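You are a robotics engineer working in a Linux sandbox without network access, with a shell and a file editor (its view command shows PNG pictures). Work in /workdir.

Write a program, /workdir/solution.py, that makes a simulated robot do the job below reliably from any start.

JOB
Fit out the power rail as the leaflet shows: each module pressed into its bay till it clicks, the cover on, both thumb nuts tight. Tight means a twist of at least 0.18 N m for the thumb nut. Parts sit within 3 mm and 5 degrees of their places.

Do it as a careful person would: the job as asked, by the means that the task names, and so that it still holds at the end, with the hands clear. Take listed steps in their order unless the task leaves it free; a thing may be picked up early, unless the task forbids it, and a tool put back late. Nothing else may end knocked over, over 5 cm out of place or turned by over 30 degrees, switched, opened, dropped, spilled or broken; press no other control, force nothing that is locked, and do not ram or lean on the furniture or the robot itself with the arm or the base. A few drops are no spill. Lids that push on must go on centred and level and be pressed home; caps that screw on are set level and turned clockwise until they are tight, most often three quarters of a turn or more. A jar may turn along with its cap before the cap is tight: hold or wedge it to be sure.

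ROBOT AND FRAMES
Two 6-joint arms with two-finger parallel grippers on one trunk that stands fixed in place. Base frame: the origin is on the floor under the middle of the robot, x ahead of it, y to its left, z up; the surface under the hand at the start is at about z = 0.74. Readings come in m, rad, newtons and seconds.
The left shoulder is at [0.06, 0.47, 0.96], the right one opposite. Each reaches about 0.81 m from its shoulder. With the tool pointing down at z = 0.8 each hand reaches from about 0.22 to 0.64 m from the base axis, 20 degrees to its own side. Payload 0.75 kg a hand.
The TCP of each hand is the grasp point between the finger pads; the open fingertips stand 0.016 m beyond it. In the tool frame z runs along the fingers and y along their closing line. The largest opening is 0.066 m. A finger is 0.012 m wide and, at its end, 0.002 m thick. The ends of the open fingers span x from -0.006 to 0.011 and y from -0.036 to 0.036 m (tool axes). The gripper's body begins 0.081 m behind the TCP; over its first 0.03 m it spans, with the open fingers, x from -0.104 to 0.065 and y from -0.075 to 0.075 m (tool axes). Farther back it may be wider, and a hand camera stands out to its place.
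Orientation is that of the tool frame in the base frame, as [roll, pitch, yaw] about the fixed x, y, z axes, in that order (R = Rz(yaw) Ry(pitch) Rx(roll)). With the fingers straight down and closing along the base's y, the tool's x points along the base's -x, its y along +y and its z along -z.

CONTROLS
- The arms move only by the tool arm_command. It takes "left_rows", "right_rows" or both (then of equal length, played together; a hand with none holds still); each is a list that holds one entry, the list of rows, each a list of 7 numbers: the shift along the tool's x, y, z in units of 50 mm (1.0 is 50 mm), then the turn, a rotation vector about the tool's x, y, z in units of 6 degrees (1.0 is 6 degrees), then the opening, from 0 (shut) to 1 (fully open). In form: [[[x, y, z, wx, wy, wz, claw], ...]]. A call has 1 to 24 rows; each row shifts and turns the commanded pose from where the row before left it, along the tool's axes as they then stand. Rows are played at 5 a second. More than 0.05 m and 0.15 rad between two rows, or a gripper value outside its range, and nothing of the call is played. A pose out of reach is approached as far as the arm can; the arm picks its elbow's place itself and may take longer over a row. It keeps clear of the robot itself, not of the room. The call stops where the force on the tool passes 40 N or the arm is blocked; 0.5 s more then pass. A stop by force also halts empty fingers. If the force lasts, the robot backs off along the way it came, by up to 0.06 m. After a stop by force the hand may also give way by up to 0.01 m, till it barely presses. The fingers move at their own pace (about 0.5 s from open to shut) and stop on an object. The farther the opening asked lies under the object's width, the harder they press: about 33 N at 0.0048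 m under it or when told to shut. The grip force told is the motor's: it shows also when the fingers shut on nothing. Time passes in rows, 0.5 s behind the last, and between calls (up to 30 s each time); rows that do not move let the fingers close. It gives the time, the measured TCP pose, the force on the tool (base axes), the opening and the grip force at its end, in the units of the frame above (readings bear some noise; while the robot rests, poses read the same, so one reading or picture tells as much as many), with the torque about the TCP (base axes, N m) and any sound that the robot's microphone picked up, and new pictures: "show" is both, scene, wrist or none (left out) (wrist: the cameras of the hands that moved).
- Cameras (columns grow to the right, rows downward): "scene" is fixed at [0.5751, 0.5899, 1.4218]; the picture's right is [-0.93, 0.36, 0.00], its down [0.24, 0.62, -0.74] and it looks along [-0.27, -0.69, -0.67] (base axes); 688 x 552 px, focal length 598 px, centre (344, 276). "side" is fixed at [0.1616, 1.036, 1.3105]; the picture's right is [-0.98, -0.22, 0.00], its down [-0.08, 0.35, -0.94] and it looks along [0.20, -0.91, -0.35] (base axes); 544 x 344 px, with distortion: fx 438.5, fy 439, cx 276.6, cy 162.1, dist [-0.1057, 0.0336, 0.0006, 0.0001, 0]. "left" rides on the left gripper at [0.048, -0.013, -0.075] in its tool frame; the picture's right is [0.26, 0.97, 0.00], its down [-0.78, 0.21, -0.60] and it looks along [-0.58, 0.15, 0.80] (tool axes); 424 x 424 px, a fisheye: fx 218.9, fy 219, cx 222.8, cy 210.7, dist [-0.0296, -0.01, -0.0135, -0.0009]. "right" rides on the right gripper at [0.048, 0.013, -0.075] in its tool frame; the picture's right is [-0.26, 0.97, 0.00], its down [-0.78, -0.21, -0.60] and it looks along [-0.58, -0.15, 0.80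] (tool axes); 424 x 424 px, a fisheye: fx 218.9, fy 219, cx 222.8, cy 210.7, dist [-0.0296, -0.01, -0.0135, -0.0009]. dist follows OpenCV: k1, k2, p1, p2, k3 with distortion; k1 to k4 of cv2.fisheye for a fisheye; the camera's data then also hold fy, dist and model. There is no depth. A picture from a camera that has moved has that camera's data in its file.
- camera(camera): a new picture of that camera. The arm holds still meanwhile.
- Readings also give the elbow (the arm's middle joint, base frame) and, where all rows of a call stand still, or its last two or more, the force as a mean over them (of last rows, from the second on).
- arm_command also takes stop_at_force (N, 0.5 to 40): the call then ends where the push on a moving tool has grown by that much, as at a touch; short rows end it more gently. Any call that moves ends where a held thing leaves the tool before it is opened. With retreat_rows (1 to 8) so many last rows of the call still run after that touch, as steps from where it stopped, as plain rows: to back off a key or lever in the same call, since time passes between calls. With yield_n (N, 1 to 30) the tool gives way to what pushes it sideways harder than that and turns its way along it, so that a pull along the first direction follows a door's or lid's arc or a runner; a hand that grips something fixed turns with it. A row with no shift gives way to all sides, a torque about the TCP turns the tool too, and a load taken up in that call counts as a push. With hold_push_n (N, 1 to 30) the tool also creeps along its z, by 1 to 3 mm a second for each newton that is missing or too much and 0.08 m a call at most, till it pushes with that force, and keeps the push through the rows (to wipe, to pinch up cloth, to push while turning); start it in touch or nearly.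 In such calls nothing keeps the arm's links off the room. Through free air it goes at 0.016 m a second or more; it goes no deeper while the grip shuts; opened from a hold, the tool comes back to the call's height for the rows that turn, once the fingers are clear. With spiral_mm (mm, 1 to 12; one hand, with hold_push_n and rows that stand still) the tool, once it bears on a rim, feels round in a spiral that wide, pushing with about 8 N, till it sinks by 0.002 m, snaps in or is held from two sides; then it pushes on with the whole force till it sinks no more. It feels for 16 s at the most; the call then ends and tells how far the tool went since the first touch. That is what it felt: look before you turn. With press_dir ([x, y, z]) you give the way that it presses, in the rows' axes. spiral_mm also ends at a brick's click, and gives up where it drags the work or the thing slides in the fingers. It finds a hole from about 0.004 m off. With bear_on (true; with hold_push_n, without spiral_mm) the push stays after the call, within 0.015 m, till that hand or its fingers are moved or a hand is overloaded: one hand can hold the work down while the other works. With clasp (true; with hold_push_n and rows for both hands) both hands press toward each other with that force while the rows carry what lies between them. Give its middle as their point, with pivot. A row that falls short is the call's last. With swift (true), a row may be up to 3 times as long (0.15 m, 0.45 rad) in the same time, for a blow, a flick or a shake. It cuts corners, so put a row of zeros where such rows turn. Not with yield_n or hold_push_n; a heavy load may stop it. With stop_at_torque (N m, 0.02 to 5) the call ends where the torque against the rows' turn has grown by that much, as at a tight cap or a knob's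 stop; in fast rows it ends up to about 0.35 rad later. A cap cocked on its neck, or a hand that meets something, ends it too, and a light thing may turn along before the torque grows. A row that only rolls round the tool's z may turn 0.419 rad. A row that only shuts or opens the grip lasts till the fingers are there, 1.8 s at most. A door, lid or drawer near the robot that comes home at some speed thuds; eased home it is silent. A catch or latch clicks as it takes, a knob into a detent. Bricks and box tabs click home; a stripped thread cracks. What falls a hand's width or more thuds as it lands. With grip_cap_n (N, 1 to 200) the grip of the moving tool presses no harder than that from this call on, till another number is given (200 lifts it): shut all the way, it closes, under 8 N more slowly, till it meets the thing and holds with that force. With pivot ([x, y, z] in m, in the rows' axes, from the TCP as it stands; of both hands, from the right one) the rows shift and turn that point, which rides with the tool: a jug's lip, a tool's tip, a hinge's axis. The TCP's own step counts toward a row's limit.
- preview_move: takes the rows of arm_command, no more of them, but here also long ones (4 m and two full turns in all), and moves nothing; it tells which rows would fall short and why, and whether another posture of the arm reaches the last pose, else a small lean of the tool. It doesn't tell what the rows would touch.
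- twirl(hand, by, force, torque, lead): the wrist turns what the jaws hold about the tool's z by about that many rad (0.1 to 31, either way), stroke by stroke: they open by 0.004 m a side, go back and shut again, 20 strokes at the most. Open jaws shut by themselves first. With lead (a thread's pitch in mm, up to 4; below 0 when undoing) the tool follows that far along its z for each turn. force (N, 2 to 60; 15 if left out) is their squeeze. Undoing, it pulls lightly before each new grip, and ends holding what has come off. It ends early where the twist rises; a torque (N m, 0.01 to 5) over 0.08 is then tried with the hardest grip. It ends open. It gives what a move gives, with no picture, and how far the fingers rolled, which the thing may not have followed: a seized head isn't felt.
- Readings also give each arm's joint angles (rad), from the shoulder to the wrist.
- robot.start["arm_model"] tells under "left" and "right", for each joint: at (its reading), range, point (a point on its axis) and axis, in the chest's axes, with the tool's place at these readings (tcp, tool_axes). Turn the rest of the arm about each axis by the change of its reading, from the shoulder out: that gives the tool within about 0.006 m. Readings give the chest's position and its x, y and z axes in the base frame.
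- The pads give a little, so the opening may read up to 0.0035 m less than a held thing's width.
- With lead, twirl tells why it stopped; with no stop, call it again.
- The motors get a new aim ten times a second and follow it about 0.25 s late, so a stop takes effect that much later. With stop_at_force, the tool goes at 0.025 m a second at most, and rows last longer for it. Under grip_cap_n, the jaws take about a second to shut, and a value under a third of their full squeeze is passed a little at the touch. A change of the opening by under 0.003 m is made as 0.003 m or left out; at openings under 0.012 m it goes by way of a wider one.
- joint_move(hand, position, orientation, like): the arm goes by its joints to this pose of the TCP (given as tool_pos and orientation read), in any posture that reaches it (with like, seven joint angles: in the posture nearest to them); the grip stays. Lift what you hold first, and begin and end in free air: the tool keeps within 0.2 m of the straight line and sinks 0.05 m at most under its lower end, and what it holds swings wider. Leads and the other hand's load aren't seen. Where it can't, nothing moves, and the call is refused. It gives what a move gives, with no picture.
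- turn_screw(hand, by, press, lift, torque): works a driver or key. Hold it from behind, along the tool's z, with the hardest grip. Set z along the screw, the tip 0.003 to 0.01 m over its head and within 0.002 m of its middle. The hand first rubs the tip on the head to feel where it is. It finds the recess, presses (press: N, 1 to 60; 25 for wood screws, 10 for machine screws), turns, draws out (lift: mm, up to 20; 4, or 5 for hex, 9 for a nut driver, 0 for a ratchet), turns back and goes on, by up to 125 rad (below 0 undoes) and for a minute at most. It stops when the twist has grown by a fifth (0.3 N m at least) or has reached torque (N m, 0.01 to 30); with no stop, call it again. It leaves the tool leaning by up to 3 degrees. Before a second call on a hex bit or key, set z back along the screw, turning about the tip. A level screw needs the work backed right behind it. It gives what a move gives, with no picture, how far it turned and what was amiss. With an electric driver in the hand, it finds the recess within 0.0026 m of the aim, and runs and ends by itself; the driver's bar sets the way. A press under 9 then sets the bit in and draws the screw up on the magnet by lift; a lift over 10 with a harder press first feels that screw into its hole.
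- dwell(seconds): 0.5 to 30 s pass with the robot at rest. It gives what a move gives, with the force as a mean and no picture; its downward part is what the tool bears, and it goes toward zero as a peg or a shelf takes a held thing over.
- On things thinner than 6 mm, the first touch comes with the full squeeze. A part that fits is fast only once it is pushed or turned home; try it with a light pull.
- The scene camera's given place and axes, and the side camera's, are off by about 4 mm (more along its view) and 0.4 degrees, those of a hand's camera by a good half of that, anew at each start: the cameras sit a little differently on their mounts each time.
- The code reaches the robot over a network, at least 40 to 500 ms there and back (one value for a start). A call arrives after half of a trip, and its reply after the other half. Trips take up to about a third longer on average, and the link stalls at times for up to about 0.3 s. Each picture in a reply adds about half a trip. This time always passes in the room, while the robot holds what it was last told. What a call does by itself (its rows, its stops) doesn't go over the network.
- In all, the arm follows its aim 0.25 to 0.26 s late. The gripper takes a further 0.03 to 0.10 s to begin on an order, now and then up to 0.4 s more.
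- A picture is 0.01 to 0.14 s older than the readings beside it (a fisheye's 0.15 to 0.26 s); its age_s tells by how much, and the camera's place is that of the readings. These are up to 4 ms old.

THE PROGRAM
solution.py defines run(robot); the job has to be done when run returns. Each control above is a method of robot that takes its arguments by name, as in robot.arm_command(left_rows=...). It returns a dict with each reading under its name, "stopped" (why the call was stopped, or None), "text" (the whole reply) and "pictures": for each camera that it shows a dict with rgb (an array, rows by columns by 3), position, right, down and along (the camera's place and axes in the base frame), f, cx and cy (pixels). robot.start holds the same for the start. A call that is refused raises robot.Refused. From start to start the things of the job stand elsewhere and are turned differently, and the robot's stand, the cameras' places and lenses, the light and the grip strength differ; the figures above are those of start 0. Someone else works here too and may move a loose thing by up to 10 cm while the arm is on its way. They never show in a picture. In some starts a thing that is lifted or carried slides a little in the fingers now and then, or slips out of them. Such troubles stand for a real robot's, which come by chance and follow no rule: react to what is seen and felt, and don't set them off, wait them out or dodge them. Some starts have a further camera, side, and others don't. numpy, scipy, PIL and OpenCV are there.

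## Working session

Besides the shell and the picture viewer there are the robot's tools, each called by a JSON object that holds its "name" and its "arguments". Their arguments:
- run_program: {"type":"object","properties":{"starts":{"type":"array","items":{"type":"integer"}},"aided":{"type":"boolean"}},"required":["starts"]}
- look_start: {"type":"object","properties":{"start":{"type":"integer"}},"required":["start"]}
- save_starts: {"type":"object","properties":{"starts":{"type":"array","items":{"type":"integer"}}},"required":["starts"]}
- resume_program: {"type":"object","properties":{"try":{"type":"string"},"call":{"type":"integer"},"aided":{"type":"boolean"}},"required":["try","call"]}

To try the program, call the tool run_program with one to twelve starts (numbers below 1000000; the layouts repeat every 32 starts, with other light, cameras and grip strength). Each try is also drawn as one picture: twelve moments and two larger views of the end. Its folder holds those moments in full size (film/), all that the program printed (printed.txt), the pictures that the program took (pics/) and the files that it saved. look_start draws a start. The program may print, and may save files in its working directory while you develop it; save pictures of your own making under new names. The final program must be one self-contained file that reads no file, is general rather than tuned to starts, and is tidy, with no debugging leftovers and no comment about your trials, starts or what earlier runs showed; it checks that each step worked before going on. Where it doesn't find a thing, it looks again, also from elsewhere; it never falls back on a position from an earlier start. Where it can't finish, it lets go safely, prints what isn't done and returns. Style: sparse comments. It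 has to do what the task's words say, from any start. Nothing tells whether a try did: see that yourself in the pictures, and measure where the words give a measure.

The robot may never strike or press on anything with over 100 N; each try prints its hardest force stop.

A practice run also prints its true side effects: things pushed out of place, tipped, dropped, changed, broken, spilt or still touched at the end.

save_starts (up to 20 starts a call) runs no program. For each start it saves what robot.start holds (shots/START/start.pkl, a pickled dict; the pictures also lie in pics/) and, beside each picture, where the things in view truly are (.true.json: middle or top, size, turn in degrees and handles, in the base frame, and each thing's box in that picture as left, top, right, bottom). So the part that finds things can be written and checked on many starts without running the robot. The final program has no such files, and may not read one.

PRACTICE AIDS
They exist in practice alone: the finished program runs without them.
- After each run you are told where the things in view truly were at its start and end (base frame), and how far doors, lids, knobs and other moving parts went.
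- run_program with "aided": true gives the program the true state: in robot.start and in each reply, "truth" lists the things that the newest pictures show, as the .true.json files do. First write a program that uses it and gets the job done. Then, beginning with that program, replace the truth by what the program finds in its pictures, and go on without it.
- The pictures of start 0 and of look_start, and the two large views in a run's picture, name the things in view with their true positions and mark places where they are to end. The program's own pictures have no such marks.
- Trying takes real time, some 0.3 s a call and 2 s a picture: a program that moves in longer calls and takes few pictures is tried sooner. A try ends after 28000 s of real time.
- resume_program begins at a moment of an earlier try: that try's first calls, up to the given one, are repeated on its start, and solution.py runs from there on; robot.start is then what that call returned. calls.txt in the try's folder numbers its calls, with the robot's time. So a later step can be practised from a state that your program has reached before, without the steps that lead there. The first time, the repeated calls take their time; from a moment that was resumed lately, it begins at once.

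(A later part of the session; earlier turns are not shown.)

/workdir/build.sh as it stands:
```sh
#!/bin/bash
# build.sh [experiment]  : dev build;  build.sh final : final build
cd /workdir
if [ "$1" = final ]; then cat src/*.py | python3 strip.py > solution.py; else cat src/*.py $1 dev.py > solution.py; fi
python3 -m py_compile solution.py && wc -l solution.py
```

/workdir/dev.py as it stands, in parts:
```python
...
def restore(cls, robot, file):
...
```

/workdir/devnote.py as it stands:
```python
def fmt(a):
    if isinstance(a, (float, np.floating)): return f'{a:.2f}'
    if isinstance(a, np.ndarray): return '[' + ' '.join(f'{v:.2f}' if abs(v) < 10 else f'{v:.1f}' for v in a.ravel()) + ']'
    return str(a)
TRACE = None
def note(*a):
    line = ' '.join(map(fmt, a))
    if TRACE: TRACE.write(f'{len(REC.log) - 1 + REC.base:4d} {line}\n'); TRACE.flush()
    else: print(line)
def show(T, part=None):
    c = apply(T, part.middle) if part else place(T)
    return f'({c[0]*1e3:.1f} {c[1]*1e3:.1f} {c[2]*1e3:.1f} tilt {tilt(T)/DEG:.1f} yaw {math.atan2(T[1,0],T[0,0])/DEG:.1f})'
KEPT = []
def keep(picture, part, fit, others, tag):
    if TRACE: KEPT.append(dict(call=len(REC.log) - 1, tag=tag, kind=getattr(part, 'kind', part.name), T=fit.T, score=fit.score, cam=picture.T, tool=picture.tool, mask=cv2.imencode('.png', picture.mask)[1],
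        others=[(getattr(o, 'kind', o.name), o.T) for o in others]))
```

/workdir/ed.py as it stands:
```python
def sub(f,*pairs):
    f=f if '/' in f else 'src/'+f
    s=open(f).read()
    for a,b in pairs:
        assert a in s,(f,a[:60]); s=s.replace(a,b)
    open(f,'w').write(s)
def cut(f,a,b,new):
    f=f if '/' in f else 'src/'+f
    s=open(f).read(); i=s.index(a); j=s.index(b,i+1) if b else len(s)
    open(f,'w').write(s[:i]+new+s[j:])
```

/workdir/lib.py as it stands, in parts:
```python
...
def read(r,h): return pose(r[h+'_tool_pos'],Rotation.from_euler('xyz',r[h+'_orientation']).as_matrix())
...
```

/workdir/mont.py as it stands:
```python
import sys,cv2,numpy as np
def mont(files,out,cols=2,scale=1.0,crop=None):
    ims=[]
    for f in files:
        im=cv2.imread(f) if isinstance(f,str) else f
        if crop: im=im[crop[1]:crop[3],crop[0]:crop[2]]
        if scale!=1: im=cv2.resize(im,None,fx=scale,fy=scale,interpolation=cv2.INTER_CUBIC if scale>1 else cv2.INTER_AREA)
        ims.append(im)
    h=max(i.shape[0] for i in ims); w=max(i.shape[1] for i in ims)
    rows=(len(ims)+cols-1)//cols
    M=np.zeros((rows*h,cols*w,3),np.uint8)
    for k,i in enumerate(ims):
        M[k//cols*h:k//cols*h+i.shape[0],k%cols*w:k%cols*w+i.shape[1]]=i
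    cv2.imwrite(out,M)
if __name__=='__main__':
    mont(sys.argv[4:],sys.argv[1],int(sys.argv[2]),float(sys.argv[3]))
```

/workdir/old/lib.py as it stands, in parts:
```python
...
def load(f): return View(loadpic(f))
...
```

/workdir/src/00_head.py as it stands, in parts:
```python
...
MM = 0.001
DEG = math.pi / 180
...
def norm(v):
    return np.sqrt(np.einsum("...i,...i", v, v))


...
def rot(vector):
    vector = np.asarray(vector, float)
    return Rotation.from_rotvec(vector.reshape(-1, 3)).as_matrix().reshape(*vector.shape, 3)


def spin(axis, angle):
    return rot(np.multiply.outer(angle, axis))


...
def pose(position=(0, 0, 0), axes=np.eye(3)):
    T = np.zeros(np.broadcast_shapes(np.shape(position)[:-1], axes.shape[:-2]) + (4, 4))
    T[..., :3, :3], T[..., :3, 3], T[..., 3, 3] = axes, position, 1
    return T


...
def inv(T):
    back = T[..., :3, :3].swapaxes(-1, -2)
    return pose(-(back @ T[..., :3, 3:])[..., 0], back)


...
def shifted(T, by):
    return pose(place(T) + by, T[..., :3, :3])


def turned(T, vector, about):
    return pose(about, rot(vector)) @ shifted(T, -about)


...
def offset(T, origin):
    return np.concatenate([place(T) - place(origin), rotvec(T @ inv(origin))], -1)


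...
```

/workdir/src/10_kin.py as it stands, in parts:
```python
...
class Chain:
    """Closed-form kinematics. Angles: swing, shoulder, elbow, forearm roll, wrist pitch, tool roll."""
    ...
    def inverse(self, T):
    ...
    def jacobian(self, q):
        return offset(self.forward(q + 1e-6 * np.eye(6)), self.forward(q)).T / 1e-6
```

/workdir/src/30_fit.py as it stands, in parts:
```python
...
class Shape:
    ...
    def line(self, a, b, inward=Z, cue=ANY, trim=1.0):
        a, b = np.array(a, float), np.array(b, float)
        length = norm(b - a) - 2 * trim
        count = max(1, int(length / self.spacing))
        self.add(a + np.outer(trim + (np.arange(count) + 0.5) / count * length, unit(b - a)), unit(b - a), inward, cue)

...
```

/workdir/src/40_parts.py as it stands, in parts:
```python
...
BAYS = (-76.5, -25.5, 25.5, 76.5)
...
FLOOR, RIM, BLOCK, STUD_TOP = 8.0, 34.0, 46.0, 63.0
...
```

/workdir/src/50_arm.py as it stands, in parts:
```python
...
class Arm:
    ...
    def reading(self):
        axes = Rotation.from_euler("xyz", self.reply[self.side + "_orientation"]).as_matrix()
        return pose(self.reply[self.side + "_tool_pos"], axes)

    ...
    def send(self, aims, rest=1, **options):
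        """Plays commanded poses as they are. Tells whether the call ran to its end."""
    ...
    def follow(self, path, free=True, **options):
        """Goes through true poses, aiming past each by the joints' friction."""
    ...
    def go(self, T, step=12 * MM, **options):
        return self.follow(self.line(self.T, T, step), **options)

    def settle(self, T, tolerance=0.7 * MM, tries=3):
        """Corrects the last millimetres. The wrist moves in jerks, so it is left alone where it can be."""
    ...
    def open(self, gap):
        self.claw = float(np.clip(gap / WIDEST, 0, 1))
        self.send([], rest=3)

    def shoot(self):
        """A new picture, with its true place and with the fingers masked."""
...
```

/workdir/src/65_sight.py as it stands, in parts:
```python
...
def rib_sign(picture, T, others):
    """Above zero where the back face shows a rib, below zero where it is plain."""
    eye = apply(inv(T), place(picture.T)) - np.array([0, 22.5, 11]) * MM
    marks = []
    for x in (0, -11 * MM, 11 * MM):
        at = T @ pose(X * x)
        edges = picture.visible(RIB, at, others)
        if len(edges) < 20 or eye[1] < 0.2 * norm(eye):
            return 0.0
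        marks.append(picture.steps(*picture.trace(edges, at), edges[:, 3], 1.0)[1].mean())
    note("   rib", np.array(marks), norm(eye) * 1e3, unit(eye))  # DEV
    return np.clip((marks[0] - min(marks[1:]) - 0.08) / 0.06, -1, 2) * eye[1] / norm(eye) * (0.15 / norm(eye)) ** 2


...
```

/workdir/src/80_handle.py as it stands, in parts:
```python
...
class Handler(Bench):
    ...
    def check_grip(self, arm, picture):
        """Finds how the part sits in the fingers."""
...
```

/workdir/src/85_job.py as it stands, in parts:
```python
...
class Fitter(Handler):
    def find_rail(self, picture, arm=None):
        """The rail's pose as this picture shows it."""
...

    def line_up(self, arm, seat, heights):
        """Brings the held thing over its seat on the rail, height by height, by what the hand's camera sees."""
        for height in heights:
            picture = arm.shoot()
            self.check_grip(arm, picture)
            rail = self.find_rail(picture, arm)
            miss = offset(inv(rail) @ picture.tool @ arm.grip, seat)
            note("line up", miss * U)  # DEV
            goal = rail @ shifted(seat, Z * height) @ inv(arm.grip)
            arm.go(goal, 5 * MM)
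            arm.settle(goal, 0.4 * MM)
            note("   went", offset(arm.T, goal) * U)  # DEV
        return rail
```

```bash
cd /workdir && grep -v "rib \[" runs/008_start4/trace.txt | cut -c1-170 | head -24; cat > jl.py <<'E'
"""jl.py run side first last [ck]: commanded and measured joints"""
from lib import *
run,side,lo,hi=sys.argv[1],sys.argv[2],int(sys.argv[3]),int(sys.argv[4])
log=pickle.load(open(f'runs/{run}/log.pkl','rb')); ch=Chain(log[0][2],side); cmd=read(log[0][2],side)
if len(sys.argv)>5: cmd=pickle.load(open('runs/'+sys.argv[5],'rb'))['arms'][side=='right']['command']
q0=c0=0
for i,(n,kw,r) in enumerate(log):
    if side+'_rows' in kw:
        for row in kw[side+'_rows'][0]: cmd=cmd@pose(np.array(row[:3])*.05,rot(np.array(row[3:6])*6*DEG))
        T=read(r,side); q,c=ch.inverse(T)*1e3,ch.inverse(cmd)*1e3
        f=lambda v:' '.join(f'{x:5.1f}' for x in v)
        if lo<=i<=hi: print(f'{i:3d} {len(kw[side+"_rows"][0]):2d} dcmd',f(c-c0),'| dq',f(q-q0),'| err',f(q-c),'| F',f(r.get(side+'_mean force',r[side+'_contact_force'])))
        q0,c0=q,c
        if r['stopped']: cmd=T
print(q0.round())
E
python3 jl.py 008_start4 left 2 42 007_start4/ck_over.pkl
```

```text
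  77 grip 0.60 0.63 89 [0.17 -1.13 0.52 2.38 0.57 0.83] [0.23 0.13 0.32 -0.22 0.51 0.15] gap 43.90
  77 rail 0.67 170 [0.19 0.34 0.63 -0.06 0.04 -0.07]
  77 line up [-1.41 -0.75 6.87 0.47 2.56 1.34]
  81    went [-0.56 0.53 -1.37 -0.09 0.39 0.08]
  85 grip 0.67 0.67 89 [-0.35 -0.13 -1.02 -0.01 -1.07 0.00] [-0.05 0.02 -0.03 0.00 -0.12 -0.04] gap 43.90
  85 rail 0.71 153 [-0.24 -0.37 1.31 0.08 0.02 0.18]
  85 line up [0.83 -0.48 8.23 -1.08 -0.16 -0.07]
  89    went [-0.58 0.76 0.57 0.35 -0.11 -0.10]
  93 grip 0.60 0.62 88 [0.06 0.10 0.42 0.02 0.29 -0.01] [0.58 0.06 0.99 -0.10 1.45 0.12] gap 43.90
  93 rail 0.64 170 [-0.47 0.47 -1.58 -0.02 0.05 -0.02]
  93 line up [0.73 -0.84 9.30 -0.03 0.22 -0.07]
  97    went [-0.10 0.20 1.16 0.29 -0.02 -0.03]
 101 grip 0.60 0.61 88 [0.21 0.03 0.41 -0.02 0.56 0.01] [0.06 0.01 0.05 -0.03 0.13 0.03] gap 43.90
 101 rail 0.69 178 [0.08 -0.15 0.10 0.05 0.01 0.20]
 101 line up [-1.23 -1.96 4.97 0.01 0.19 -0.09]
 104    went [0.13 0.09 -0.02 0.24 -0.05 0.00]
 108 grip 0.62 0.62 90 [0.31 0.07 0.45 -0.12 0.75 0.12] [0.07 -0.02 0.06 0.03 0.16 0.01] gap 43.90
 108 rail 0.70 164 [-0.39 0.17 -0.05 0.05 0.02 -0.03]
 108 line up [-1.04 1.52 7.33 0.58 0.24 0.08]
 112    went [2.37 -1.12 3.12 -0.34 -0.25 -0.23]
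 116 grip 0.62 0.62 90 [0.01 0.01 0.00 0.03 -0.01 -0.02] [-0.02 -0.00 0.03 -0.01 -0.02 0.01] gap 43.90
 116 rail 0.70 160 [0.18 -0.29 -0.15 0.04 0.01 0.06]
 116 line up [-0.57 -0.84 7.20 -0.10 0.29 0.15]
 120    went [-0.17 0.45 -0.41 0.37 -0.02 -0.23]
  3  2 dcmd  18.7 -15.1  42.6 -30.7 -66.2  -0.0 | dq  12.7 -19.8  52.2 -14.4 -71.9 -10.4 | err  -2.8  36.6   5.1   6.5  -3.9 -11.1 | F   7.8  -8.2  -4.0
  4  2 dcmd   0.8  45.5  -3.2   0.0  -0.0  -0.0 | dq   2.7   3.9  -8.1 -15.4   6.1  18.4 | err  -0.9  -5.0   0.2  -8.9   2.2   7.3 | F  -4.3   3.6   0.9
  5  2 dcmd  -0.0   1.3  -5.6  -0.0  -0.0   0.0 | dq   0.0   1.2  -0.9   0.3   0.1  -1.8 | err  -0.8  -5.1   5.0  -8.6   2.2   5.5 | F  -2.3   2.5   0.5
  6  2 dcmd  -0.0  -0.0  -1.6   0.0  -0.0  -0.0 | dq  -0.0   0.6  -1.1  -0.4   0.4   0.5 | err  -0.8  -4.5   5.4  -9.0   2.6   6.0 | F  -6.9   6.8   1.8
  7  7 dcmd  -4.9  18.2   0.0  24.8 -10.3 -19.6 | dq  -1.9  18.0  -9.0  20.5  -7.0 -20.8 | err   2.2  -4.7  -3.5 -13.2   6.0   4.9 | F  -4.4   3.6   2.2
  8  5 dcmd  -0.0 -61.6  -8.9 -30.9  20.7  25.9 | dq  -0.9 -12.9  -3.8 -27.1  18.9  21.6 | err   1.3  44.0   1.6  -9.5   4.1   0.6 | F  -0.3   0.4  -3.7
  9  2 dcmd  -0.0 -10.7   7.0   7.6   0.0   7.6 | dq  -0.4 -11.3  -0.8   3.4  -0.3   7.2 | err   0.9  43.4  -6.3 -13.8   3.8   0.2 | F   6.5  -5.2  -3.5
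 11  3 dcmd  -7.1  55.6  13.8  45.9  -8.8 -48.9 | dq  -6.3   8.9   9.2  48.0  -6.9 -42.5 | err   1.6  -3.3 -10.8 -11.6   5.7   6.6 | F   0.8  -1.7   0.7
 12  2 dcmd  -0.0  -0.0  -1.0   0.0  -0.0   0.0 | dq  -0.4   0.6   0.6   1.4   0.0  -0.4 | err   1.2  -2.7  -9.2 -10.2   5.7   6.1 | F  -1.2   0.6   1.7
 13  2 dcmd  -0.0  -0.0   1.3   0.0  -0.0  -0.0 | dq  -0.5   0.3   3.8   1.2  -0.8  -2.4 | err   0.8  -2.3  -6.7  -9.0   4.9   3.8 | F   2.2  -2.1   0.5
 14  2 dcmd   2.9 -45.7   0.0  -0.0  -0.0   0.0 | dq   1.1  -6.4   8.6   3.4  -4.2  -3.6 | err  -1.1  37.0   1.9  -5.6   0.7   0.2 | F   7.4  -7.8  -3.0
 15  9 dcmd   1.0  62.6  -7.5  12.6 -16.2 -22.5 | dq  -0.1  20.7  -4.5  10.1  -9.5 -18.9 | err  -2.2  -4.8   4.9  -8.2   7.4   3.8 | F -10.2   8.8   3.4
 16  5 dcmd  -0.0 -65.2  -0.0 -19.9  18.8  23.8 | dq   1.0 -16.8  -4.3 -17.9  11.6  17.1 | err  -1.2  43.6   0.6  -6.1   0.2  -2.9 | F   2.7  -2.8  -3.3
 17  2 dcmd   3.3 -16.7  23.3  -4.7  -5.6   8.2 | dq   3.2 -18.8  15.7 -11.1  -3.1  18.7 | err  -1.3  41.5  -7.0 -12.6   2.7   7.6 | F   7.2  -7.7  -3.1
 19  3 dcmd   1.3  57.5   3.1   8.7  -9.5 -11.4 | dq   0.1  10.2   2.3   4.9  -3.1  -5.5 | err  -2.5  -5.7  -7.9 -16.4   9.1  13.6 | F  -1.5   1.8   0.6
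 20  2 dcmd   0.1   2.9 -17.3   0.0  -0.0  -0.0 | dq   0.3   4.9 -12.2   0.4  -1.0   0.1 | err  -2.4  -3.7  -2.8 -15.9   8.0  13.7 | F  -4.9   4.0   1.0
 21  2 dcmd   0.1 -47.6  12.8   0.0   0.0   0.0 | dq   1.2  -2.7   7.5   6.9  -6.2  -8.7 | err  -1.3  41.3  -8.1  -9.1   1.8   5.0 | F   7.5  -8.8  -4.2
 22  2 dcmd  -4.1  -1.5   6.0  -0.0   0.0   0.0 | dq  -1.2  -2.0   3.5  -2.6   6.4   3.5 | err   1.6  40.8 -10.6 -11.7   8.2   8.4 | F  -0.9   0.1  -2.8
 23  9 dcmd   4.1  64.3   0.6  17.4 -16.3 -24.9 | dq  -1.2  19.8   4.0  21.4 -23.2 -32.5 | err  -3.7  -3.7  -7.3  -7.8   1.3   0.8 | F   1.3  -2.4   3.2
 24  5 dcmd  -0.0 -63.1   0.0 -18.5  13.3  17.9 | dq   2.4 -19.8   6.5 -19.1   5.2  21.7 | err  -1.3  39.5  -0.8  -8.4  -6.8   4.5 | F   3.3  -2.9  -4.4
 25  2 dcmd  -4.2  -4.9 -21.5 -15.8  20.3  23.3 | dq  -0.1  -4.6 -12.6 -18.9  21.9  22.7 | err   2.8  39.8   8.1 -11.5  -5.2   4.0 | F   0.4   0.6  -3.5
 27  2 dcmd  -0.0  58.1 -14.8  -8.1   5.8   4.9 | dq  -1.7  13.8 -18.7  -2.6  11.0   3.0 | err   1.1  -4.5   4.2  -6.0   0.0   2.1 | F  -6.9   7.3   0.8
 28  2 dcmd   0.0   1.7  -2.4  -0.0  -0.0   0.0 | dq  -0.5   2.5  -2.1   0.4   0.0  -0.9 | err   0.6  -3.7   4.5  -5.6   0.1   1.2 | F  -6.7   7.0   1.1
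 29  2 dcmd   3.3 -44.6  -0.0  -0.0  -0.0   0.0 | dq   1.2  -0.7  -0.4  -1.3  -0.3   3.9 | err  -1.5  40.3   4.0  -6.8  -0.2   5.1 | F   0.7  -1.2  -3.9
 30  8 dcmd   1.0  60.4  16.4  17.7 -23.2 -21.2 | dq   1.0   8.5  -2.0  18.3 -14.4 -15.9 | err  -1.5 -11.7 -14.3  -6.3   8.6  10.3 | F  -1.2  -0.1   7.6
 31  5 dcmd   0.0 -69.4 -19.6 -13.4  24.2  26.1 | dq   0.6 -11.0  -6.4 -14.6  14.9  19.2 | err  -0.9  46.7  -1.0  -7.4  -0.6   3.5 | F  -0.1   0.8  -3.0
 32  2 dcmd  -6.2 -12.2  31.0  -9.0  -0.0   0.0 | dq  -0.1 -11.9  15.8 -12.8   2.8   3.9 | err   5.3  47.1 -16.2 -11.3   2.2   7.4 | F   8.9  -7.0  -2.9
 34  3 dcmd   0.1  59.5 -23.6 -14.5   0.0   8.7 | dq  -1.4   6.7  -2.8 -10.4  -4.0   6.4 | err   3.8  -5.6   4.6  -7.2  -1.9   5.0 | F  -7.3   6.4   1.5
 35  2 dcmd  -0.0  -0.0  21.4  -0.0   0.0   0.0 | dq  -1.6   5.9  -3.1  -1.0   3.8  -2.4 | err   2.3   0.2 -19.9  -8.2   1.9   2.6 | F   2.2  -2.0   4.6
 36  2 dcmd   5.7 -49.6   0.6   0.0  -0.0   0.0 | dq   2.8  -3.4   4.6  -6.2   0.0  12.3 | err  -0.7  46.5 -15.9 -14.3   1.9  14.9 | F  -0.2  -1.5  -3.2
 37  2 dcmd  -0.0  -0.9 -21.9  -0.0  -0.0   0.0 | dq   1.2  -1.1 -10.4  -0.3  -1.8  -2.2 | err   0.6  46.2  -4.5 -14.7   0.1  12.7 | F  -1.0  -0.4  -3.6
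 38 10 dcmd  -5.5  69.0  21.4  16.5 -15.1 -23.9 | dq  -1.4  12.1  19.3  33.8 -22.9 -43.9 | err   4.7 -10.6  -6.5   2.6  -7.7  -7.4 | F   4.1  -2.4   3.0
 39  5 dcmd   0.0 -74.3 -12.0  -3.7   7.1   8.4 | dq  -0.5 -23.0   1.5 -17.7   9.6  21.0 | err   4.1  40.7   6.9 -11.5  -5.2   5.2 | F   1.4  -1.1  -4.0
 40  2 dcmd  -1.5  54.4 -26.3 -25.5  28.7  31.6 | dq  -2.0   8.7 -25.7 -17.8  28.8  26.1 | err   3.7  -4.9   7.6  -3.8  -5.1  -0.3 | F  -6.7   6.8   1.2
 42  3 dcmd   0.0  12.0  -3.5   0.0 -15.6 -14.8 | dq  -2.2  14.4  -8.5  -1.8  -3.1 -15.2 | err   1.5  -2.5   2.5  -5.5   7.4  -0.7 | F  -6.4   6.5   0.9
[-748.  901. 1106.  805.  678. 1903.]
```

```bash
cd /workdir && cat > exp/m2.py <<'E'
def run(robot):
    b = restore(Fitter, robot, '007_start4/ck_over.pkl')
    arm = b.arms[0]
    seat = pose(np.array([BAYS[0], 0, RIM]) * MM)
    for dx, dy, yaw in ((0,2,0), (0,-2,0), (2.5,0,0), (-2,-2,1), (0,0,2)):
        s = seat @ pose(np.array([dx, dy, 0]) * MM, spin(Z, yaw * DEG))
        arm.go(b.rail.T @ shifted(s, Z * 8 * MM) @ inv(arm.grip))
        rail = b.line_up(arm, s, [1.5 * MM])
        before = offset(inv(rail) @ arm.T @ arm.grip, seat) * U
        t0 = arm.reply['clock']
        arm.send([], rest=4, hold_push_n=6, spiral_mm=4, press_dir=(-arm.command[2, :3]).tolist())
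        print((dx, dy, yaw), fmt(before), '->', fmt(offset(inv(rail) @ arm.T @ arm.grip, seat) * U), fmt(arm.force), arm.reply['clock'] - t0)
        print([l for l in arm.reply['text'].split('\n') if not l.startswith(('left', 'right', 'clock', 'chest'))])
        arm.command = arm.reading()
        arm.go(shifted(arm.T, Z * (8 * MM - (inv(rail) @ arm.T @ arm.grip)[2, 3] + RIM * MM)), 3 * MM)
        print('   up', fmt(offset(inv(rail) @ arm.T @ arm.grip, seat) * U), fmt(arm.lag*1e3))
E
./build.sh exp/m2.py
```

```text
1430 solution.py
```

{"name": "resume_program", "arguments": {"try": "007_start4", "call": 75}}

```text
start 4: the program ran to its end; ended at 219 s after 25 calls; force stops 0; side effects: rail switch is still touched; picture: runs/009_start4/film.png
truly, at the start (base frame, m): rail cover middle [0.485, 0.015, 0.766], turned -90.0 degrees; red switch module middle [0.633, -0.204, 0.773], turned -12.0 degrees; white mains module middle [0.502, 0.24, 0.773], turned 7.0 degrees; white mains module middle [0.421, -0.252, 0.769], turned 162.0 degrees; blue charging module middle [0.416, 0.294, 0.769], turned 127.0 degrees; thumb nut middle [0.586, 0.339, 0.748], turned 163.0 degrees; thumb nut middle [0.506, -0.317, 0.753], turned 6.0 degrees; power rail board middle [0.543, 0.015, 0.751], turned -90.0 degrees; power rail middle [0.603, 0.015, 0.781], turned -90.0 degrees; filler cap middle [0.458, -0.392, 0.748], turned 90.0 degrees; gauge cap middle [0.533, -0.392, 0.766], turned 90.0 degrees; purple cutting middle [0.444, -0.472, 0.794], turned 170.0 degrees
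truly, at the end (base frame, m): rail cover middle [0.519, 0.03, 0.761], turned -80.0 degrees; red switch module middle [0.409, 0.24, 0.802], turned 49.0 degrees; white mains module middle [0.489, 0.274, 0.773], turned -31.0 degrees; white mains module middle [0.421, -0.252, 0.769], turned 163.0 degrees; blue charging module middle [0.414, 0.298, 0.768], turned 119.0 degrees; thumb nut middle [0.586, 0.339, 0.748], turned 163.0 degrees; thumb nut middle [0.506, -0.317, 0.753], turned 6.0 degrees; purple cutting middle [0.444, -0.472, 0.794], turned 170.0 degrees; power rail board middle [0.543, 0.015, 0.751], turned -90.0 degrees; filler cap middle [0.458, -0.392, 0.748], turned 90.0 degrees; green cutting middle [0.51, -0.472, 0.794], turned 90.0 degrees; power rail middle [0.603, 0.016, 0.781], turned -90.0 degrees; gauge cap middle [0.533, -0.392, 0.766], turned 90.0 degrees; purple cutting middle [0.576, -0.472, 0.794], turned -110.0 degrees; cutting block middle [0.543, -0.472, 0.75], turned -90.0 degrees; green cutting middle [0.642, -0.472, 0.794], turned -30.0 degrees
(0, 2, 0) [0.06 2.23 1.67 -0.09 -0.24 -0.00] -> [8.44 -1.38 0.53 3.23 -2.19 -0.16] [0.42 -0.82 6.59] 15.5
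['the left tool went since the first touch: [-0.0101, -0.0027, -0.0002]']
   up [8.44 -9.16 0.85 2.13 -2.33 0.69] [-1.89 -5.81 -4.62 -9.31 2.47 -10.4 2.73 38.1 3.23 -6.58 1.85 1.49]
(0, -2, 0) [-0.90 -2.19 0.13 -0.19 0.01 0.65] -> [-0.81 0.92 -7.84 -0.59 1.08 1.85] [-0.51 -0.13 7.49] 16.80000000000001
['the left tool went since the first touch: [0.0035, -0.0007, -0.0083]']
   up [-0.62 -2.79 -3.07 -1.10 2.01 1.46] [-19.7 -11.9 -4.62 -9.31 3.63 -25.7 2.73 46.0 23.6 -1.70 1.85 1.49]
(2.5, 0, 0) [-138.2 -195.7 -21.4 4.02 -8.99 -40.8] -> [-141.9 -196.6 -28.1 4.27 -8.40 -38.5] [2.87 -3.04 5.20] 8.900000000000006
['the left tool went since the first touch: [-0.001, 0.0037, -0.0067]']
   up [-143.2 -195.7 -6.22 4.52 -7.70 -38.1] [-20.1 -11.9 1.40 -9.31 -7.20 -25.7 2.73 66.8 23.6 -1.70 1.30 1.49]
Traceback (most recent call last):
  File "solution.py", line 1427, in run
    try: _run(REC)
         ~~~~^^^^^
  File "solution.py", line 1373, in run
    rail = b.line_up(arm, s, [1.5 * MM])
  File "solution.py", line 1357, in line_up
    self.check_grip(arm, picture)
    ~~~~~~~~~~~~~~~^^^^^^^^^^^^^^
  File "solution.py", line 1304, in check_grip
    raise Trouble(f"the {part.name} is not in the hand")
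<run_path>.Trouble: the red module is not in the hand

calls 25 pictures 4 real 119 in calls 118 cpu 2 clock 218.7
```

```bash
cd /workdir && grep -v "rib \[" runs/009_start4/trace.txt | cut -c1-170 | head -24; python3 jl.py 009_start4 left 5 24 007_start4/ck_over.pkl
```

```text
  77 grip 0.65 0.67 93 [0.42 -1.00 0.81 2.17 1.10 0.98] [0.17 -0.03 0.10 0.02 0.32 -0.00] gap 43.90
  77 rail 0.67 178 [0.27 0.42 0.21 0.01 0.02 -0.10]
  77 line up [-0.80 -1.17 6.96 0.99 2.49 0.81]
  79    went [0.29 0.09 0.18 -0.24 0.09 -0.00]
  80   TEXT the left tool went since the first touch: [-0.0101, -0.0027, -0.0002]
  83 grip 0.66 0.66 87 [1.24 -0.62 -1.39 0.04 0.61 -0.37] [0.12 -0.02 -0.05 0.02 0.15 -0.01] gap 43.90
  83 rail 0.76 205 [0.09 -0.40 0.17 -0.05 0.03 -0.06]
  83 line up [4.35 -12.4 2.22 -0.46 0.26 0.06]
  87    went [-0.06 0.80 -1.35 0.01 0.19 0.65]
  88   TEXT the left tool went since the first touch: [0.0035, -0.0007, -0.0083]
  91 grip 0.26 0.66 88 [2.72 -0.01 3.74 -0.11 -1.15 0.07] [-7.13 0.33 -11.0 0.06 -17.5 0.37] gap 43.90
  91 rail 0.79 156 [-0.32 0.29 -0.01 -0.02 -0.00 0.22]
  91 line up [-2.80 -11.5 2.60 -0.20 -30.0 -176.7]
  96    went [-198.7 139.1 -22.2 -8.99 -4.05 -40.8]
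  97   TEXT the left tool went since the first touch: [-0.001, 0.0037, -0.0067]
 100 grip 0.28 0.36 82 [0.88 -0.27 -0.97 0.07 0.32 -0.24] [2.47 0.02 1.13 -0.01 7.35 -0.08] gap 44.60
 100 Traceback (most recent call last):
  File "solution.py", line 1427, in run
    try: _run(REC)
         ~~~~^^^^^
  File "solution.py", line 1373, in run
    rail = b.line_up(arm, s, [1.5 * MM])
  File "solution.py", line 1357, in line_up
    self.check_grip(arm, picture)
  5  4 dcmd   0.0   0.0   0.0   0.0   0.0   0.0 | dq -20.1 -18.2  72.1 124.1 -68.8 -154.5 | err -21.5  22.4  68.6 119.9 -70.5 -154.5 | F   0.4  -0.8   6.6
  6  4 dcmd   0.8 -42.8 -21.8 -15.8  18.8  24.6 | dq  -7.7 -13.2  14.7 -22.8  16.6  -1.1 | err -29.9  52.0 105.0 112.9 -72.7 -180.2 | F   7.1  -7.4  -1.5
  7  3 dcmd  14.5  54.6 -47.6 -75.0  69.1 115.0 | dq   3.7   9.6 -45.9 -98.2  60.8 135.8 | err -40.7   7.0 106.7  89.7 -81.0 -159.5 | F  -6.4   3.8   5.4
  9  4 dcmd  10.3  20.4 -25.2 -10.5   1.2  20.6 | dq   8.8   8.6 -15.2  -3.2  -1.4  12.0 | err -42.2  -4.8 116.8  97.0 -83.6 -168.1 | F  -8.6   4.4   7.7
 10  2 dcmd   3.6   7.4 -11.5  -0.0   0.3   0.0 | dq   5.5   9.1 -16.2  -4.2  -1.5   8.8 | err -40.3  -3.1 112.1  92.8 -85.4 -159.2 | F  -7.7   4.5   8.5
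 11  2 dcmd   2.6   1.3  -2.2   0.0   0.2   0.0 | dq   0.1   0.5  -0.6  -0.1   0.0   0.2 | err -42.8  -3.9 113.6  92.6 -85.6 -159.0 | F  -4.9   1.0   7.7
 12  2 dcmd   2.1   1.3  -1.9   0.0   0.1   0.0 | dq   4.6   6.4  -8.8  -4.3   7.9   0.9 | err -40.3   1.1 106.7  88.3 -77.8 -158.2 | F  -6.3   3.0   7.6
 13  4 dcmd   0.0   0.0   0.0   0.0   0.0   0.0 | dq  -2.8  44.9 -64.8  -6.7  45.1   8.0 | err -43.1  46.0  41.9  81.6 -32.7 -150.2 | F  -0.5  -0.1   7.5
 14  7 dcmd   0.3 -50.1 -59.9 -24.0  32.7  61.4 | dq  -5.5  -9.8  -1.2 -11.7  22.3  24.9 | err -48.8  86.3 100.7  94.0 -43.1 -186.7 | F   5.9  -1.9  -5.0
 15  2 dcmd  22.5 -31.0  75.3   5.0 -56.1 -21.8 | dq   6.7 -34.4  62.7  14.9 -57.7 -39.7 | err -64.6  83.0  88.1 103.8 -44.7 -204.6 | F   9.1  -7.9  -4.2
 17 24 dcmd 203.2 511.9 -726.4 -891.9 1740.5 -2412.9 | dq -21.3 275.6 -452.4 -115.5 1167.6 -883.4 | err -289.1 -153.4 362.1 880.3 -617.6 1324.9 | F  -3.9   2.9   1.5
 18  4 dcmd  59.6   2.7   0.0 -318.0 -102.7 -450.2 | dq   1.2  -0.4   3.7  -5.9   6.7  -6.8 | err -347.5 -156.5 365.9 1192.3 -508.1 1768.3 | F  -3.8   3.8   1.5
 19 16 dcmd  41.9 -808.4 1518.4 -537.9 -1552.6 -664.1 | dq  78.1   0.2  31.4 -190.4 188.0 -356.0 | err -311.3 652.1 -1121.2 1539.9 1232.5 2076.3 | F   2.1  -1.7   0.1
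 20 20 dcmd -290.2 -135.8 154.6 2100.6 -612.6 3177.5 | dq  28.7   0.5  18.1 -84.1  34.2 -125.5 | err   7.7 788.4 -1257.6 -644.8 1879.3 -1226.7 | F  -0.7   0.0  -0.3
 21 21 dcmd -110.0 209.3 -508.5 -257.0 1092.4 -504.2 | dq  62.9  -0.9  41.2 -300.0  13.1 -400.4 | err 180.6 578.2 -707.9 -687.8 800.0 -1122.9 | F  -2.4  -0.1   6.0
 22  4 dcmd   0.0   0.0   0.0   0.0   0.0   0.0 | dq  13.7  -2.9  30.2 -19.9 -26.3 -34.3 | err 194.3 575.3 -677.8 -707.6 773.7 -1157.1 | F   2.9  -3.0   5.2
 23 14 dcmd  25.5 -78.0 -60.3 -44.3  78.7 111.7 | dq   2.0 -48.9  23.0   2.4  25.3 -12.3 | err 170.8 604.4 -594.5 -661.0 720.3 -1281.1 | F   9.9  -5.9  -4.3
 24 22 dcmd  -0.2 409.5 -625.2 -67.5 696.3 -398.2 | dq  11.4   1.5  -3.8  -5.4  -4.2 -11.3 | err 182.4 196.4  26.9 -598.8  19.8 -894.2 | F   4.3  -2.5  -1.2
[-572. 1179.  702.  -26. 2190.  143.]
```

```bash
cd /workdir && python3 - <<'E'
from ed import *
cut('85_job.py','    def line_up(',None,'''    def measure(self, arm):
        """The rail's pose and the held part's place in the hand, from one picture."""
        picture = arm.shoot()
        self.check_grip(arm, picture)
        return self.find_rail(picture, arm)

    def slot_in(self, arm, mouth):
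        """Dips the module's near front corner into the bay and slides it into the bay's corner, where the rest follows."""
        lead = np.array([-arm.outward, -1.0, 0.0])

        def tool(forward, height, slant):
            slanted = turned(np.eye(4), np.cross(Z, lead) * slant * DEG, lead * 22.5 * MM)
            return mouth @ shifted(slanted, (lead * forward + Z * height) * MM) @ inv(arm.grip)

        arm.go(tool(-2.5, 4, 4.5), 5 * MM)
        arm.settle(tool(-2.5, 4, 4.5), MM, 2)
        note("   start", offset(arm.T, tool(-2.5, 4, 4.5)) * U)  # DEV
        marks = [tool(*mark) for mark in ((-2.5, 4, 4.5), (-2.5, -3.5, 4.5), (2.5, -5, 4.5), (1.5, -9, 3), (0, -11, 0))]
        for a, b in zip(marks, marks[1:]):
            arm.follow(arm.line(a, b, 1.5 * MM), free=False)
            note("   step", offset(arm.T, b) * U, arm.force)  # DEV
''')
sub('65_sight.py',('eye[1] < 0.2 * norm(eye)','eye[1] < 0.3 * norm(eye)'))
E
cat > exp/m2.py <<'E'
def run(robot):
    b = restore(Fitter, robot, '007_start4/ck_over.pkl')
    arm = b.arms[0]; arm.load.rib = 100
    seat = pose(np.array([BAYS[0], 0, RIM]) * MM)
    for dx, dy, yaw in ((0,0,0), (1.5,1.5,0), (-1.5,1.5,0), (1.5,-1.5,0), (-1.5,-1.5,0), (0,0,1.5), (0,0,-1.5)):
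        s = seat @ pose(np.array([dx, dy, 0]) * MM, spin(Z, yaw * DEG))
        arm.go(b.rail.T @ shifted(s, Z * 8 * MM) @ inv(arm.grip))
        rail = b.measure(arm)
        b.slot_in(arm, rail @ s)
        print((dx, dy, yaw), '->', fmt(offset(inv(rail) @ arm.T @ arm.grip, seat) * U), fmt(arm.force))
        arm.go(shifted(arm.T, Z * 16 * MM), 3 * MM, free=False)
E
./build.sh exp/m2.py
```

```text
1433 solution.py
```

{"name": "resume_program", "arguments": {"try": "007_start4", "call": 75}}

```text
start 4: the program ran to its end; ended at 243 s after 66 calls; force stops 0; side effects: rail switch is still touched; picture: runs/010_start4/film.png
truly, at the start (base frame, m): rail cover middle [0.485, 0.015, 0.766], turned -90.0 degrees; red switch module middle [0.633, -0.204, 0.773], turned -12.0 degrees; white mains module middle [0.502, 0.24, 0.773], turned 7.0 degrees; white mains module middle [0.421, -0.252, 0.769], turned 162.0 degrees; blue charging module middle [0.416, 0.294, 0.769], turned 127.0 degrees; thumb nut middle [0.586, 0.339, 0.748], turned 163.0 degrees; thumb nut middle [0.506, -0.317, 0.753], turned 6.0 degrees; power rail board middle [0.543, 0.015, 0.751], turned -90.0 degrees; power rail middle [0.603, 0.015, 0.781], turned -90.0 degrees; filler cap middle [0.458, -0.392, 0.748], turned 90.0 degrees; gauge cap middle [0.533, -0.392, 0.766], turned 90.0 degrees; purple cutting middle [0.444, -0.472, 0.794], turned 170.0 degrees
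truly, at the end (base frame, m): rail cover middle [0.485, 0.015, 0.766], turned -90.0 degrees; red switch module middle [0.606, 0.086, 0.826], turned -90.0 degrees; white mains module middle [0.502, 0.24, 0.773], turned 7.0 degrees; white mains module middle [0.421, -0.252, 0.769], turned 163.0 degrees; blue charging module middle [0.415, 0.294, 0.769], turned 127.0 degrees; thumb nut middle [0.586, 0.339, 0.748], turned 163.0 degrees; thumb nut middle [0.506, -0.317, 0.753], turned 6.0 degrees; power rail middle [0.602, 0.015, 0.781], turned -89.0 degrees; power rail board middle [0.543, 0.015, 0.751], turned -90.0 degrees; power rail leaflet middle [0.818, 0.097, 0.873], turned -92.0 degrees; purple cutting middle [0.444, -0.472, 0.794], turned 170.0 degrees; filler cap middle [0.458, -0.392, 0.748], turned 90.0 degrees; green cutting middle [0.51, -0.472, 0.794], turned 90.0 degrees; gauge cap middle [0.533, -0.392, 0.766], turned 90.0 degrees; purple cutting middle [0.576, -0.472, 0.794], turned -110.0 degrees; cutting block middle [0.543, -0.472, 0.75], turned -90.0 degrees
(0, 0, 0) -> [0.36 0.17 -9.01 -0.06 -0.37 -0.04] [-6.30 7.80 3.20]
(1.5, 1.5, 0) -> [0.59 0.58 -9.22 -0.43 0.27 -0.09] [-12.4 11.5 5.90]
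(-1.5, 1.5, 0) -> [-0.04 0.42 -9.45 -0.23 -0.05 -0.03] [-8.30 8.30 3.60]
(1.5, -1.5, 0) -> [-0.13 0.61 -7.97 0.24 -0.26 0.08] [-5.10 8.60 3.20]
(-1.5, -1.5, 0) -> [-0.24 -1.71 -8.67 -0.04 -0.53 0.00] [-7.00 7.30 2.30]
(0, 0, 1.5) -> [0.09 3.06 -0.98 0.51 0.39 1.07] [-17.8 16.1 10.5]
(0, 0, -1.5) -> [1.98 3.23 0.19 0.73 -0.55 -1.21] [-16.7 13.2 11.6]
calls 66 pictures 7 real 153 in calls 150 cpu 3 clock 243.1
```

```bash
cd /workdir && grep -v "rib \[" runs/010_start4/trace.txt | cut -c1-150 | head -52
```

```text
  77 grip 0.61 0.63 89 [0.24 -1.10 0.68 2.34 0.77 0.87] [0.17 0.10 0.18 -0.15 0.35 0.08] gap 43.90
  77 rail 0.68 169 [0.12 0.37 0.24 -0.06 0.03 -0.10]
  80    start [0.25 1.18 1.49 -0.07 -0.08 -0.24]
  81    step [-0.51 -2.36 1.17 -0.07 -0.17 -0.25] [-3.20 2.80 2.60]
  82    step [1.83 -1.89 4.36 -0.55 -0.27 -0.15] [7.20 -7.80 -2.40]
  83    step [1.19 -1.52 4.97 -0.57 -0.47 -0.07] [-2.80 4.30 2.70]
  84    step [0.21 -0.12 1.99 -0.37 0.06 -0.04] [-6.30 7.80 3.20]
  87 grip 0.65 0.65 88 [-0.20 -0.01 -0.39 -0.05 -0.51 0.01] [-0.11 0.05 -0.12 -0.03 -0.23 0.00] gap 43.90
  87 rail 0.70 158 [-0.08 -0.27 -0.10 0.10 0.02 0.04]
  90    start [0.57 0.76 1.89 -0.42 -0.19 -0.07]
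  91    step [-0.25 -0.91 1.07 0.06 -0.26 0.01] [-6.10 5.40 2.70]
  92    step [1.10 -1.62 0.66 -0.12 -0.11 -0.06] [6.70 -7.10 -3.80]
  93    step [0.29 -0.13 0.99 -0.35 0.17 -0.18] [-4.60 5.20 1.90]
  94    step [-0.65 0.75 1.84 0.27 0.43 -0.09] [-12.4 11.5 5.90]
  97 grip 0.64 0.67 88 [0.42 -0.03 0.34 0.11 0.65 -0.03] [0.56 -0.12 -0.30 0.05 0.91 -0.11] gap 43.90
  97 rail 0.70 163 [0.05 -0.04 0.44 0.06 0.04 -0.04]
 100    start [0.33 -0.10 -0.20 0.19 0.00 0.22]
 101    step [0.15 0.50 -0.38 0.03 -0.18 -0.38] [-0.90 -0.90 3.10]
 102    step [-0.26 -2.91 4.39 -0.32 -0.55 -0.49] [8.20 -7.40 -2.30]
 103    step [0.32 -2.68 4.26 -1.00 -0.02 0.04] [-3.70 4.10 3.80]
 104    step [-0.94 -1.42 1.58 -0.05 0.23 -0.03] [-8.30 8.30 3.60]
 107 grip 0.64 0.64 90 [0.05 0.06 0.23 -0.07 0.30 0.02] [0.03 -0.03 -0.00 -0.02 0.06 -0.00] gap 43.90
 107 rail 0.63 180 [-0.51 -0.34 -0.40 0.06 0.05 0.02]
 110    start [1.72 -1.16 -0.16 -0.09 -0.16 -0.37]
 111    step [0.04 -1.23 0.88 0.15 -0.34 -0.26] [1.90 -1.10 6.00]
 112    step [3.39 0.74 4.67 -0.58 -0.39 0.00] [8.00 -5.70 -2.70]
 113    step [3.29 0.33 6.50 -0.53 -0.44 -0.17] [-2.80 6.30 2.40]
 114    step [1.96 1.78 2.99 -0.26 -0.24 0.08] [-5.10 8.60 3.20]
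 117 grip 0.64 0.64 90 [-0.08 0.02 -0.07 -0.02 -0.23 0.03] [-0.02 -0.01 -0.01 0.02 -0.03 -0.01] gap 43.90
 117 rail 0.70 161 [0.40 0.55 0.22 0.02 0.03 0.04]
 118    start [-0.30 0.23 -0.05 -0.05 0.12 -0.09]
 119    step [1.28 -2.78 5.21 -0.69 -0.57 0.11] [-2.30 1.90 2.30]
 120    step [0.93 -2.47 4.39 -0.80 -0.36 0.17] [7.50 -8.30 -2.50]
 121    step [1.13 -2.48 3.93 -0.78 -0.17 -0.16] [-5.80 5.60 1.90]
 122    step [-0.19 -0.92 2.33 -0.53 0.04 0.00] [-7.00 7.30 2.30]
 125 grip 0.67 0.68 88 [0.25 -0.08 -0.05 0.09 0.47 -0.09] [0.08 -0.03 -0.05 -0.01 0.11 -0.01] gap 43.90
 125 rail 0.72 156 [-1.07 -0.14 0.33 -0.06 0.02 0.67]
 128    start [0.63 1.47 0.11 -0.18 -0.21 -0.22]
 129    step [2.25 -2.25 1.35 -0.27 -0.11 -0.24] [-5.60 6.00 1.70]
 130    step [2.33 -2.20 2.71 -0.17 -0.44 -0.43] [9.80 -8.10 -3.70]
 131    step [1.80 -1.44 5.54 -0.34 -0.18 -0.18] [-7.30 8.10 5.20]
 132    step [2.75 -0.24 9.94 0.41 -0.50 -0.43] [-17.8 16.1 10.5]
 135 grip 0.66 0.68 88 [0.52 -0.09 -0.71 0.01 0.53 -0.03] [0.19 -0.01 -0.05 -0.04 0.28 -0.01] gap 43.90
 135 rail 0.72 165 [0.17 0.45 -0.53 0.06 0.04 -0.05]
 136    start [0.34 -0.49 -0.12 0.02 0.27 0.04]
 137    step [1.13 0.60 1.22 0.23 -0.09 -0.19] [-7.20 5.70 6.50]
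 138    step [1.37 -2.93 3.98 -0.66 -0.56 -0.32] [8.70 -8.80 -3.40]
 139    step [2.00 -2.21 5.94 -0.73 -0.40 0.01] [-12.1 8.70 7.50]
 140    step [2.80 -1.66 11.1 -0.55 -0.73 0.29] [-16.7 13.2 11.6]
```

```bash
cd /workdir && cat > t.py <<'E'
from lib import *
for run,side,ck in (('010_start4','left','007_start4/ck_over.pkl'),('008_start4','left','007_start4/ck_over.pkl'),('007_start0','right',None),('007_start4','right',None)):
    log=pickle.load(open(f'runs/{run}/log.pkl','rb')); ch=Chain(log[0][2],side); cmd=read(log[0][2],side)
    if ck: cmd=pickle.load(open('runs/'+ck,'rb'))['arms'][side=='right']['command']
    E=[];Tq=[]
    for i,(n,kw,r) in enumerate(log):
        if side+'_rows' in kw:
            for row in kw[side+'_rows'][0]: cmd=cmd@pose(np.array(row[:3])*.05,rot(np.array(row[3:6])*6*DEG))
            T=read(r,side); q,c=ch.inverse(T),ch.inverse(cmd)
            if i>(0 if ck else 27):
                E.append(q-c); Tq.append(ch.jacobian(q).T@np.r_[r[side+'_contact_force'],r[side+'_torque']])
    E=np.array(E);Tq=np.array(Tq); print(run,len(E))
    for j in range(6):
        k,b=np.polyfit(Tq[:,j],E[:,j],1); print('  joint',j,'K %.0f'%(1/k),'zero %.1f'%(b*1e3),'resid %.1f'%(np.std(E[:,j]-k*Tq[:,j]-b)*1e3),'corr %.2f'%np.corrcoef(Tq[:,j],E[:,j])[0,1],'tau',np.percentile(Tq[:,j],[5,25,75,95]))
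    if run=='010_start4': print(np.c_[E[:,1]*1e3,Tq[:,1],E[:,2]*1e3,Tq[:,2]][np.argsort(E[:,1])][::3].T)
E
python3 t.py
```

```text
010_start4 59
  joint 0 K 587 zero 1.6 resid 2.4 corr 0.61 tau [-1.39 -0.9   0.91  1.7 ]
  joint 1 K 79 zero 15.5 resid 16.4 corr 0.78 tau [-3.02 -0.72  1.15  2.39]
  joint 2 K 215 zero -2.3 resid 6.3 corr 0.75 tau [-2.23 -1.4   1.41  2.13]
  joint 3 K -3808 zero -12.0 resid 6.6 corr -0.01 tau [-0.28 -0.1   0.13  0.29]
  joint 4 K -1073 zero 1.1 resid 5.5 corr -0.23 tau [-1.73 -1.31  1.14  1.96]
  joint 5 K 30 zero 8.2 resid 7.2 corr 0.24 tau [-0.06 -0.04  0.02  0.06]
[[-21.93 -15.58 -12.99 -11.23 -10.6   -9.14  -8.38  -7.38  -4.44  -0.53  35.72  36.61  39.38  40.65  41.85  42.22  42.53  43.41  44.95  46.85]
 [ -4.42  -1.82  -1.25  -0.72  -0.73   0.64  -0.61  -0.58   0.9    0.05   0.02   0.33   0.58   2.49   1.12   0.76   0.91   1.77   2.05   3.27]
 [  6.57   9.03   3.6    6.25  11.14  14.2    0.21   4.24   4.29  -5.77 -11.31 -13.34 -12.08   7.37 -12.47  -8.72  -6.53 -13.59  -6.41  -2.86]
 [  1.5    1.08   0.18   1.4    1.35   2.01   1.83   1.26   2.28   1.71  -2.21  -1.82  -2.22   1.41  -1.28  -1.79  -0.9   -1.05   0.22   2.12]]
008_start4 76
  joint 0 K 1027 zero 0.3 resid 2.4 corr 0.32 tau [-1.63 -0.61  0.54  1.19]
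  joint 1 K 103 zero 16.0 resid 17.5 corr 0.71 tau [-3.7  -0.21  1.41  2.39]
  joint 2 K 282 zero -4.6 resid 5.8 corr 0.68 tau [-2.   -1.42  1.3   2.25]
  joint 3 K 245 zero -9.6 resid 4.4 corr 0.19 tau [-0.31 -0.19  0.06  0.38]
  joint 4 K 11487 zero 2.4 resid 4.3 corr 0.02 tau [-1.72 -1.02  0.79  1.59]
  joint 5 K 36 zero 4.9 resid 5.2 corr 0.21 tau [-0.07 -0.03  0.03  0.05]
007_start0 27
  joint 0 K 6285 zero 2.3 resid 4.1 corr 0.03 tau [-0.72 -0.29  0.33  1.92]
  joint 1 K 63 zero 5.6 resid 10.0 corr 0.81 tau [-0.69 -0.29  1.31  1.63]
  joint 2 K 293 zero -2.0 resid 3.5 corr 0.66 tau [-1.07 -0.72  0.77  1.09]
  joint 3 K -1775 zero 7.6 resid 5.9 corr -0.01 tau [-0.11  0.05  0.2   0.3 ]
  joint 4 K -782 zero 6.4 resid 4.9 corr -0.20 tau [-1.46 -0.56  0.39  0.89]
  joint 5 K -19 zero -1.1 resid 7.4 corr -0.23 tau [-0.04 -0.01  0.04  0.06]
007_start4 18
  joint 0 K -10363 zero 0.9 resid 2.6 corr -0.03 tau [-0.93 -0.32  0.43  1.46]
  joint 1 K 74 zero 7.4 resid 16.0 corr 0.58 tau [-1.31 -0.26  0.68  1.18]
  joint 2 K 295 zero -5.1 resid 3.9 corr 0.80 tau [-1.97 -1.26  0.91  2.56]
  joint 3 K -121 zero 7.3 resid 5.5 corr -0.26 tau [-0.24 -0.12  0.09  0.24]
  joint 4 K 587 zero 5.3 resid 5.3 corr 0.40 tau [-2.04 -1.08  0.99  2.18]
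  joint 5 K 77 zero -2.2 resid 7.4 corr 0.05 tau [-0.04 -0.01  0.02  0.04]
```

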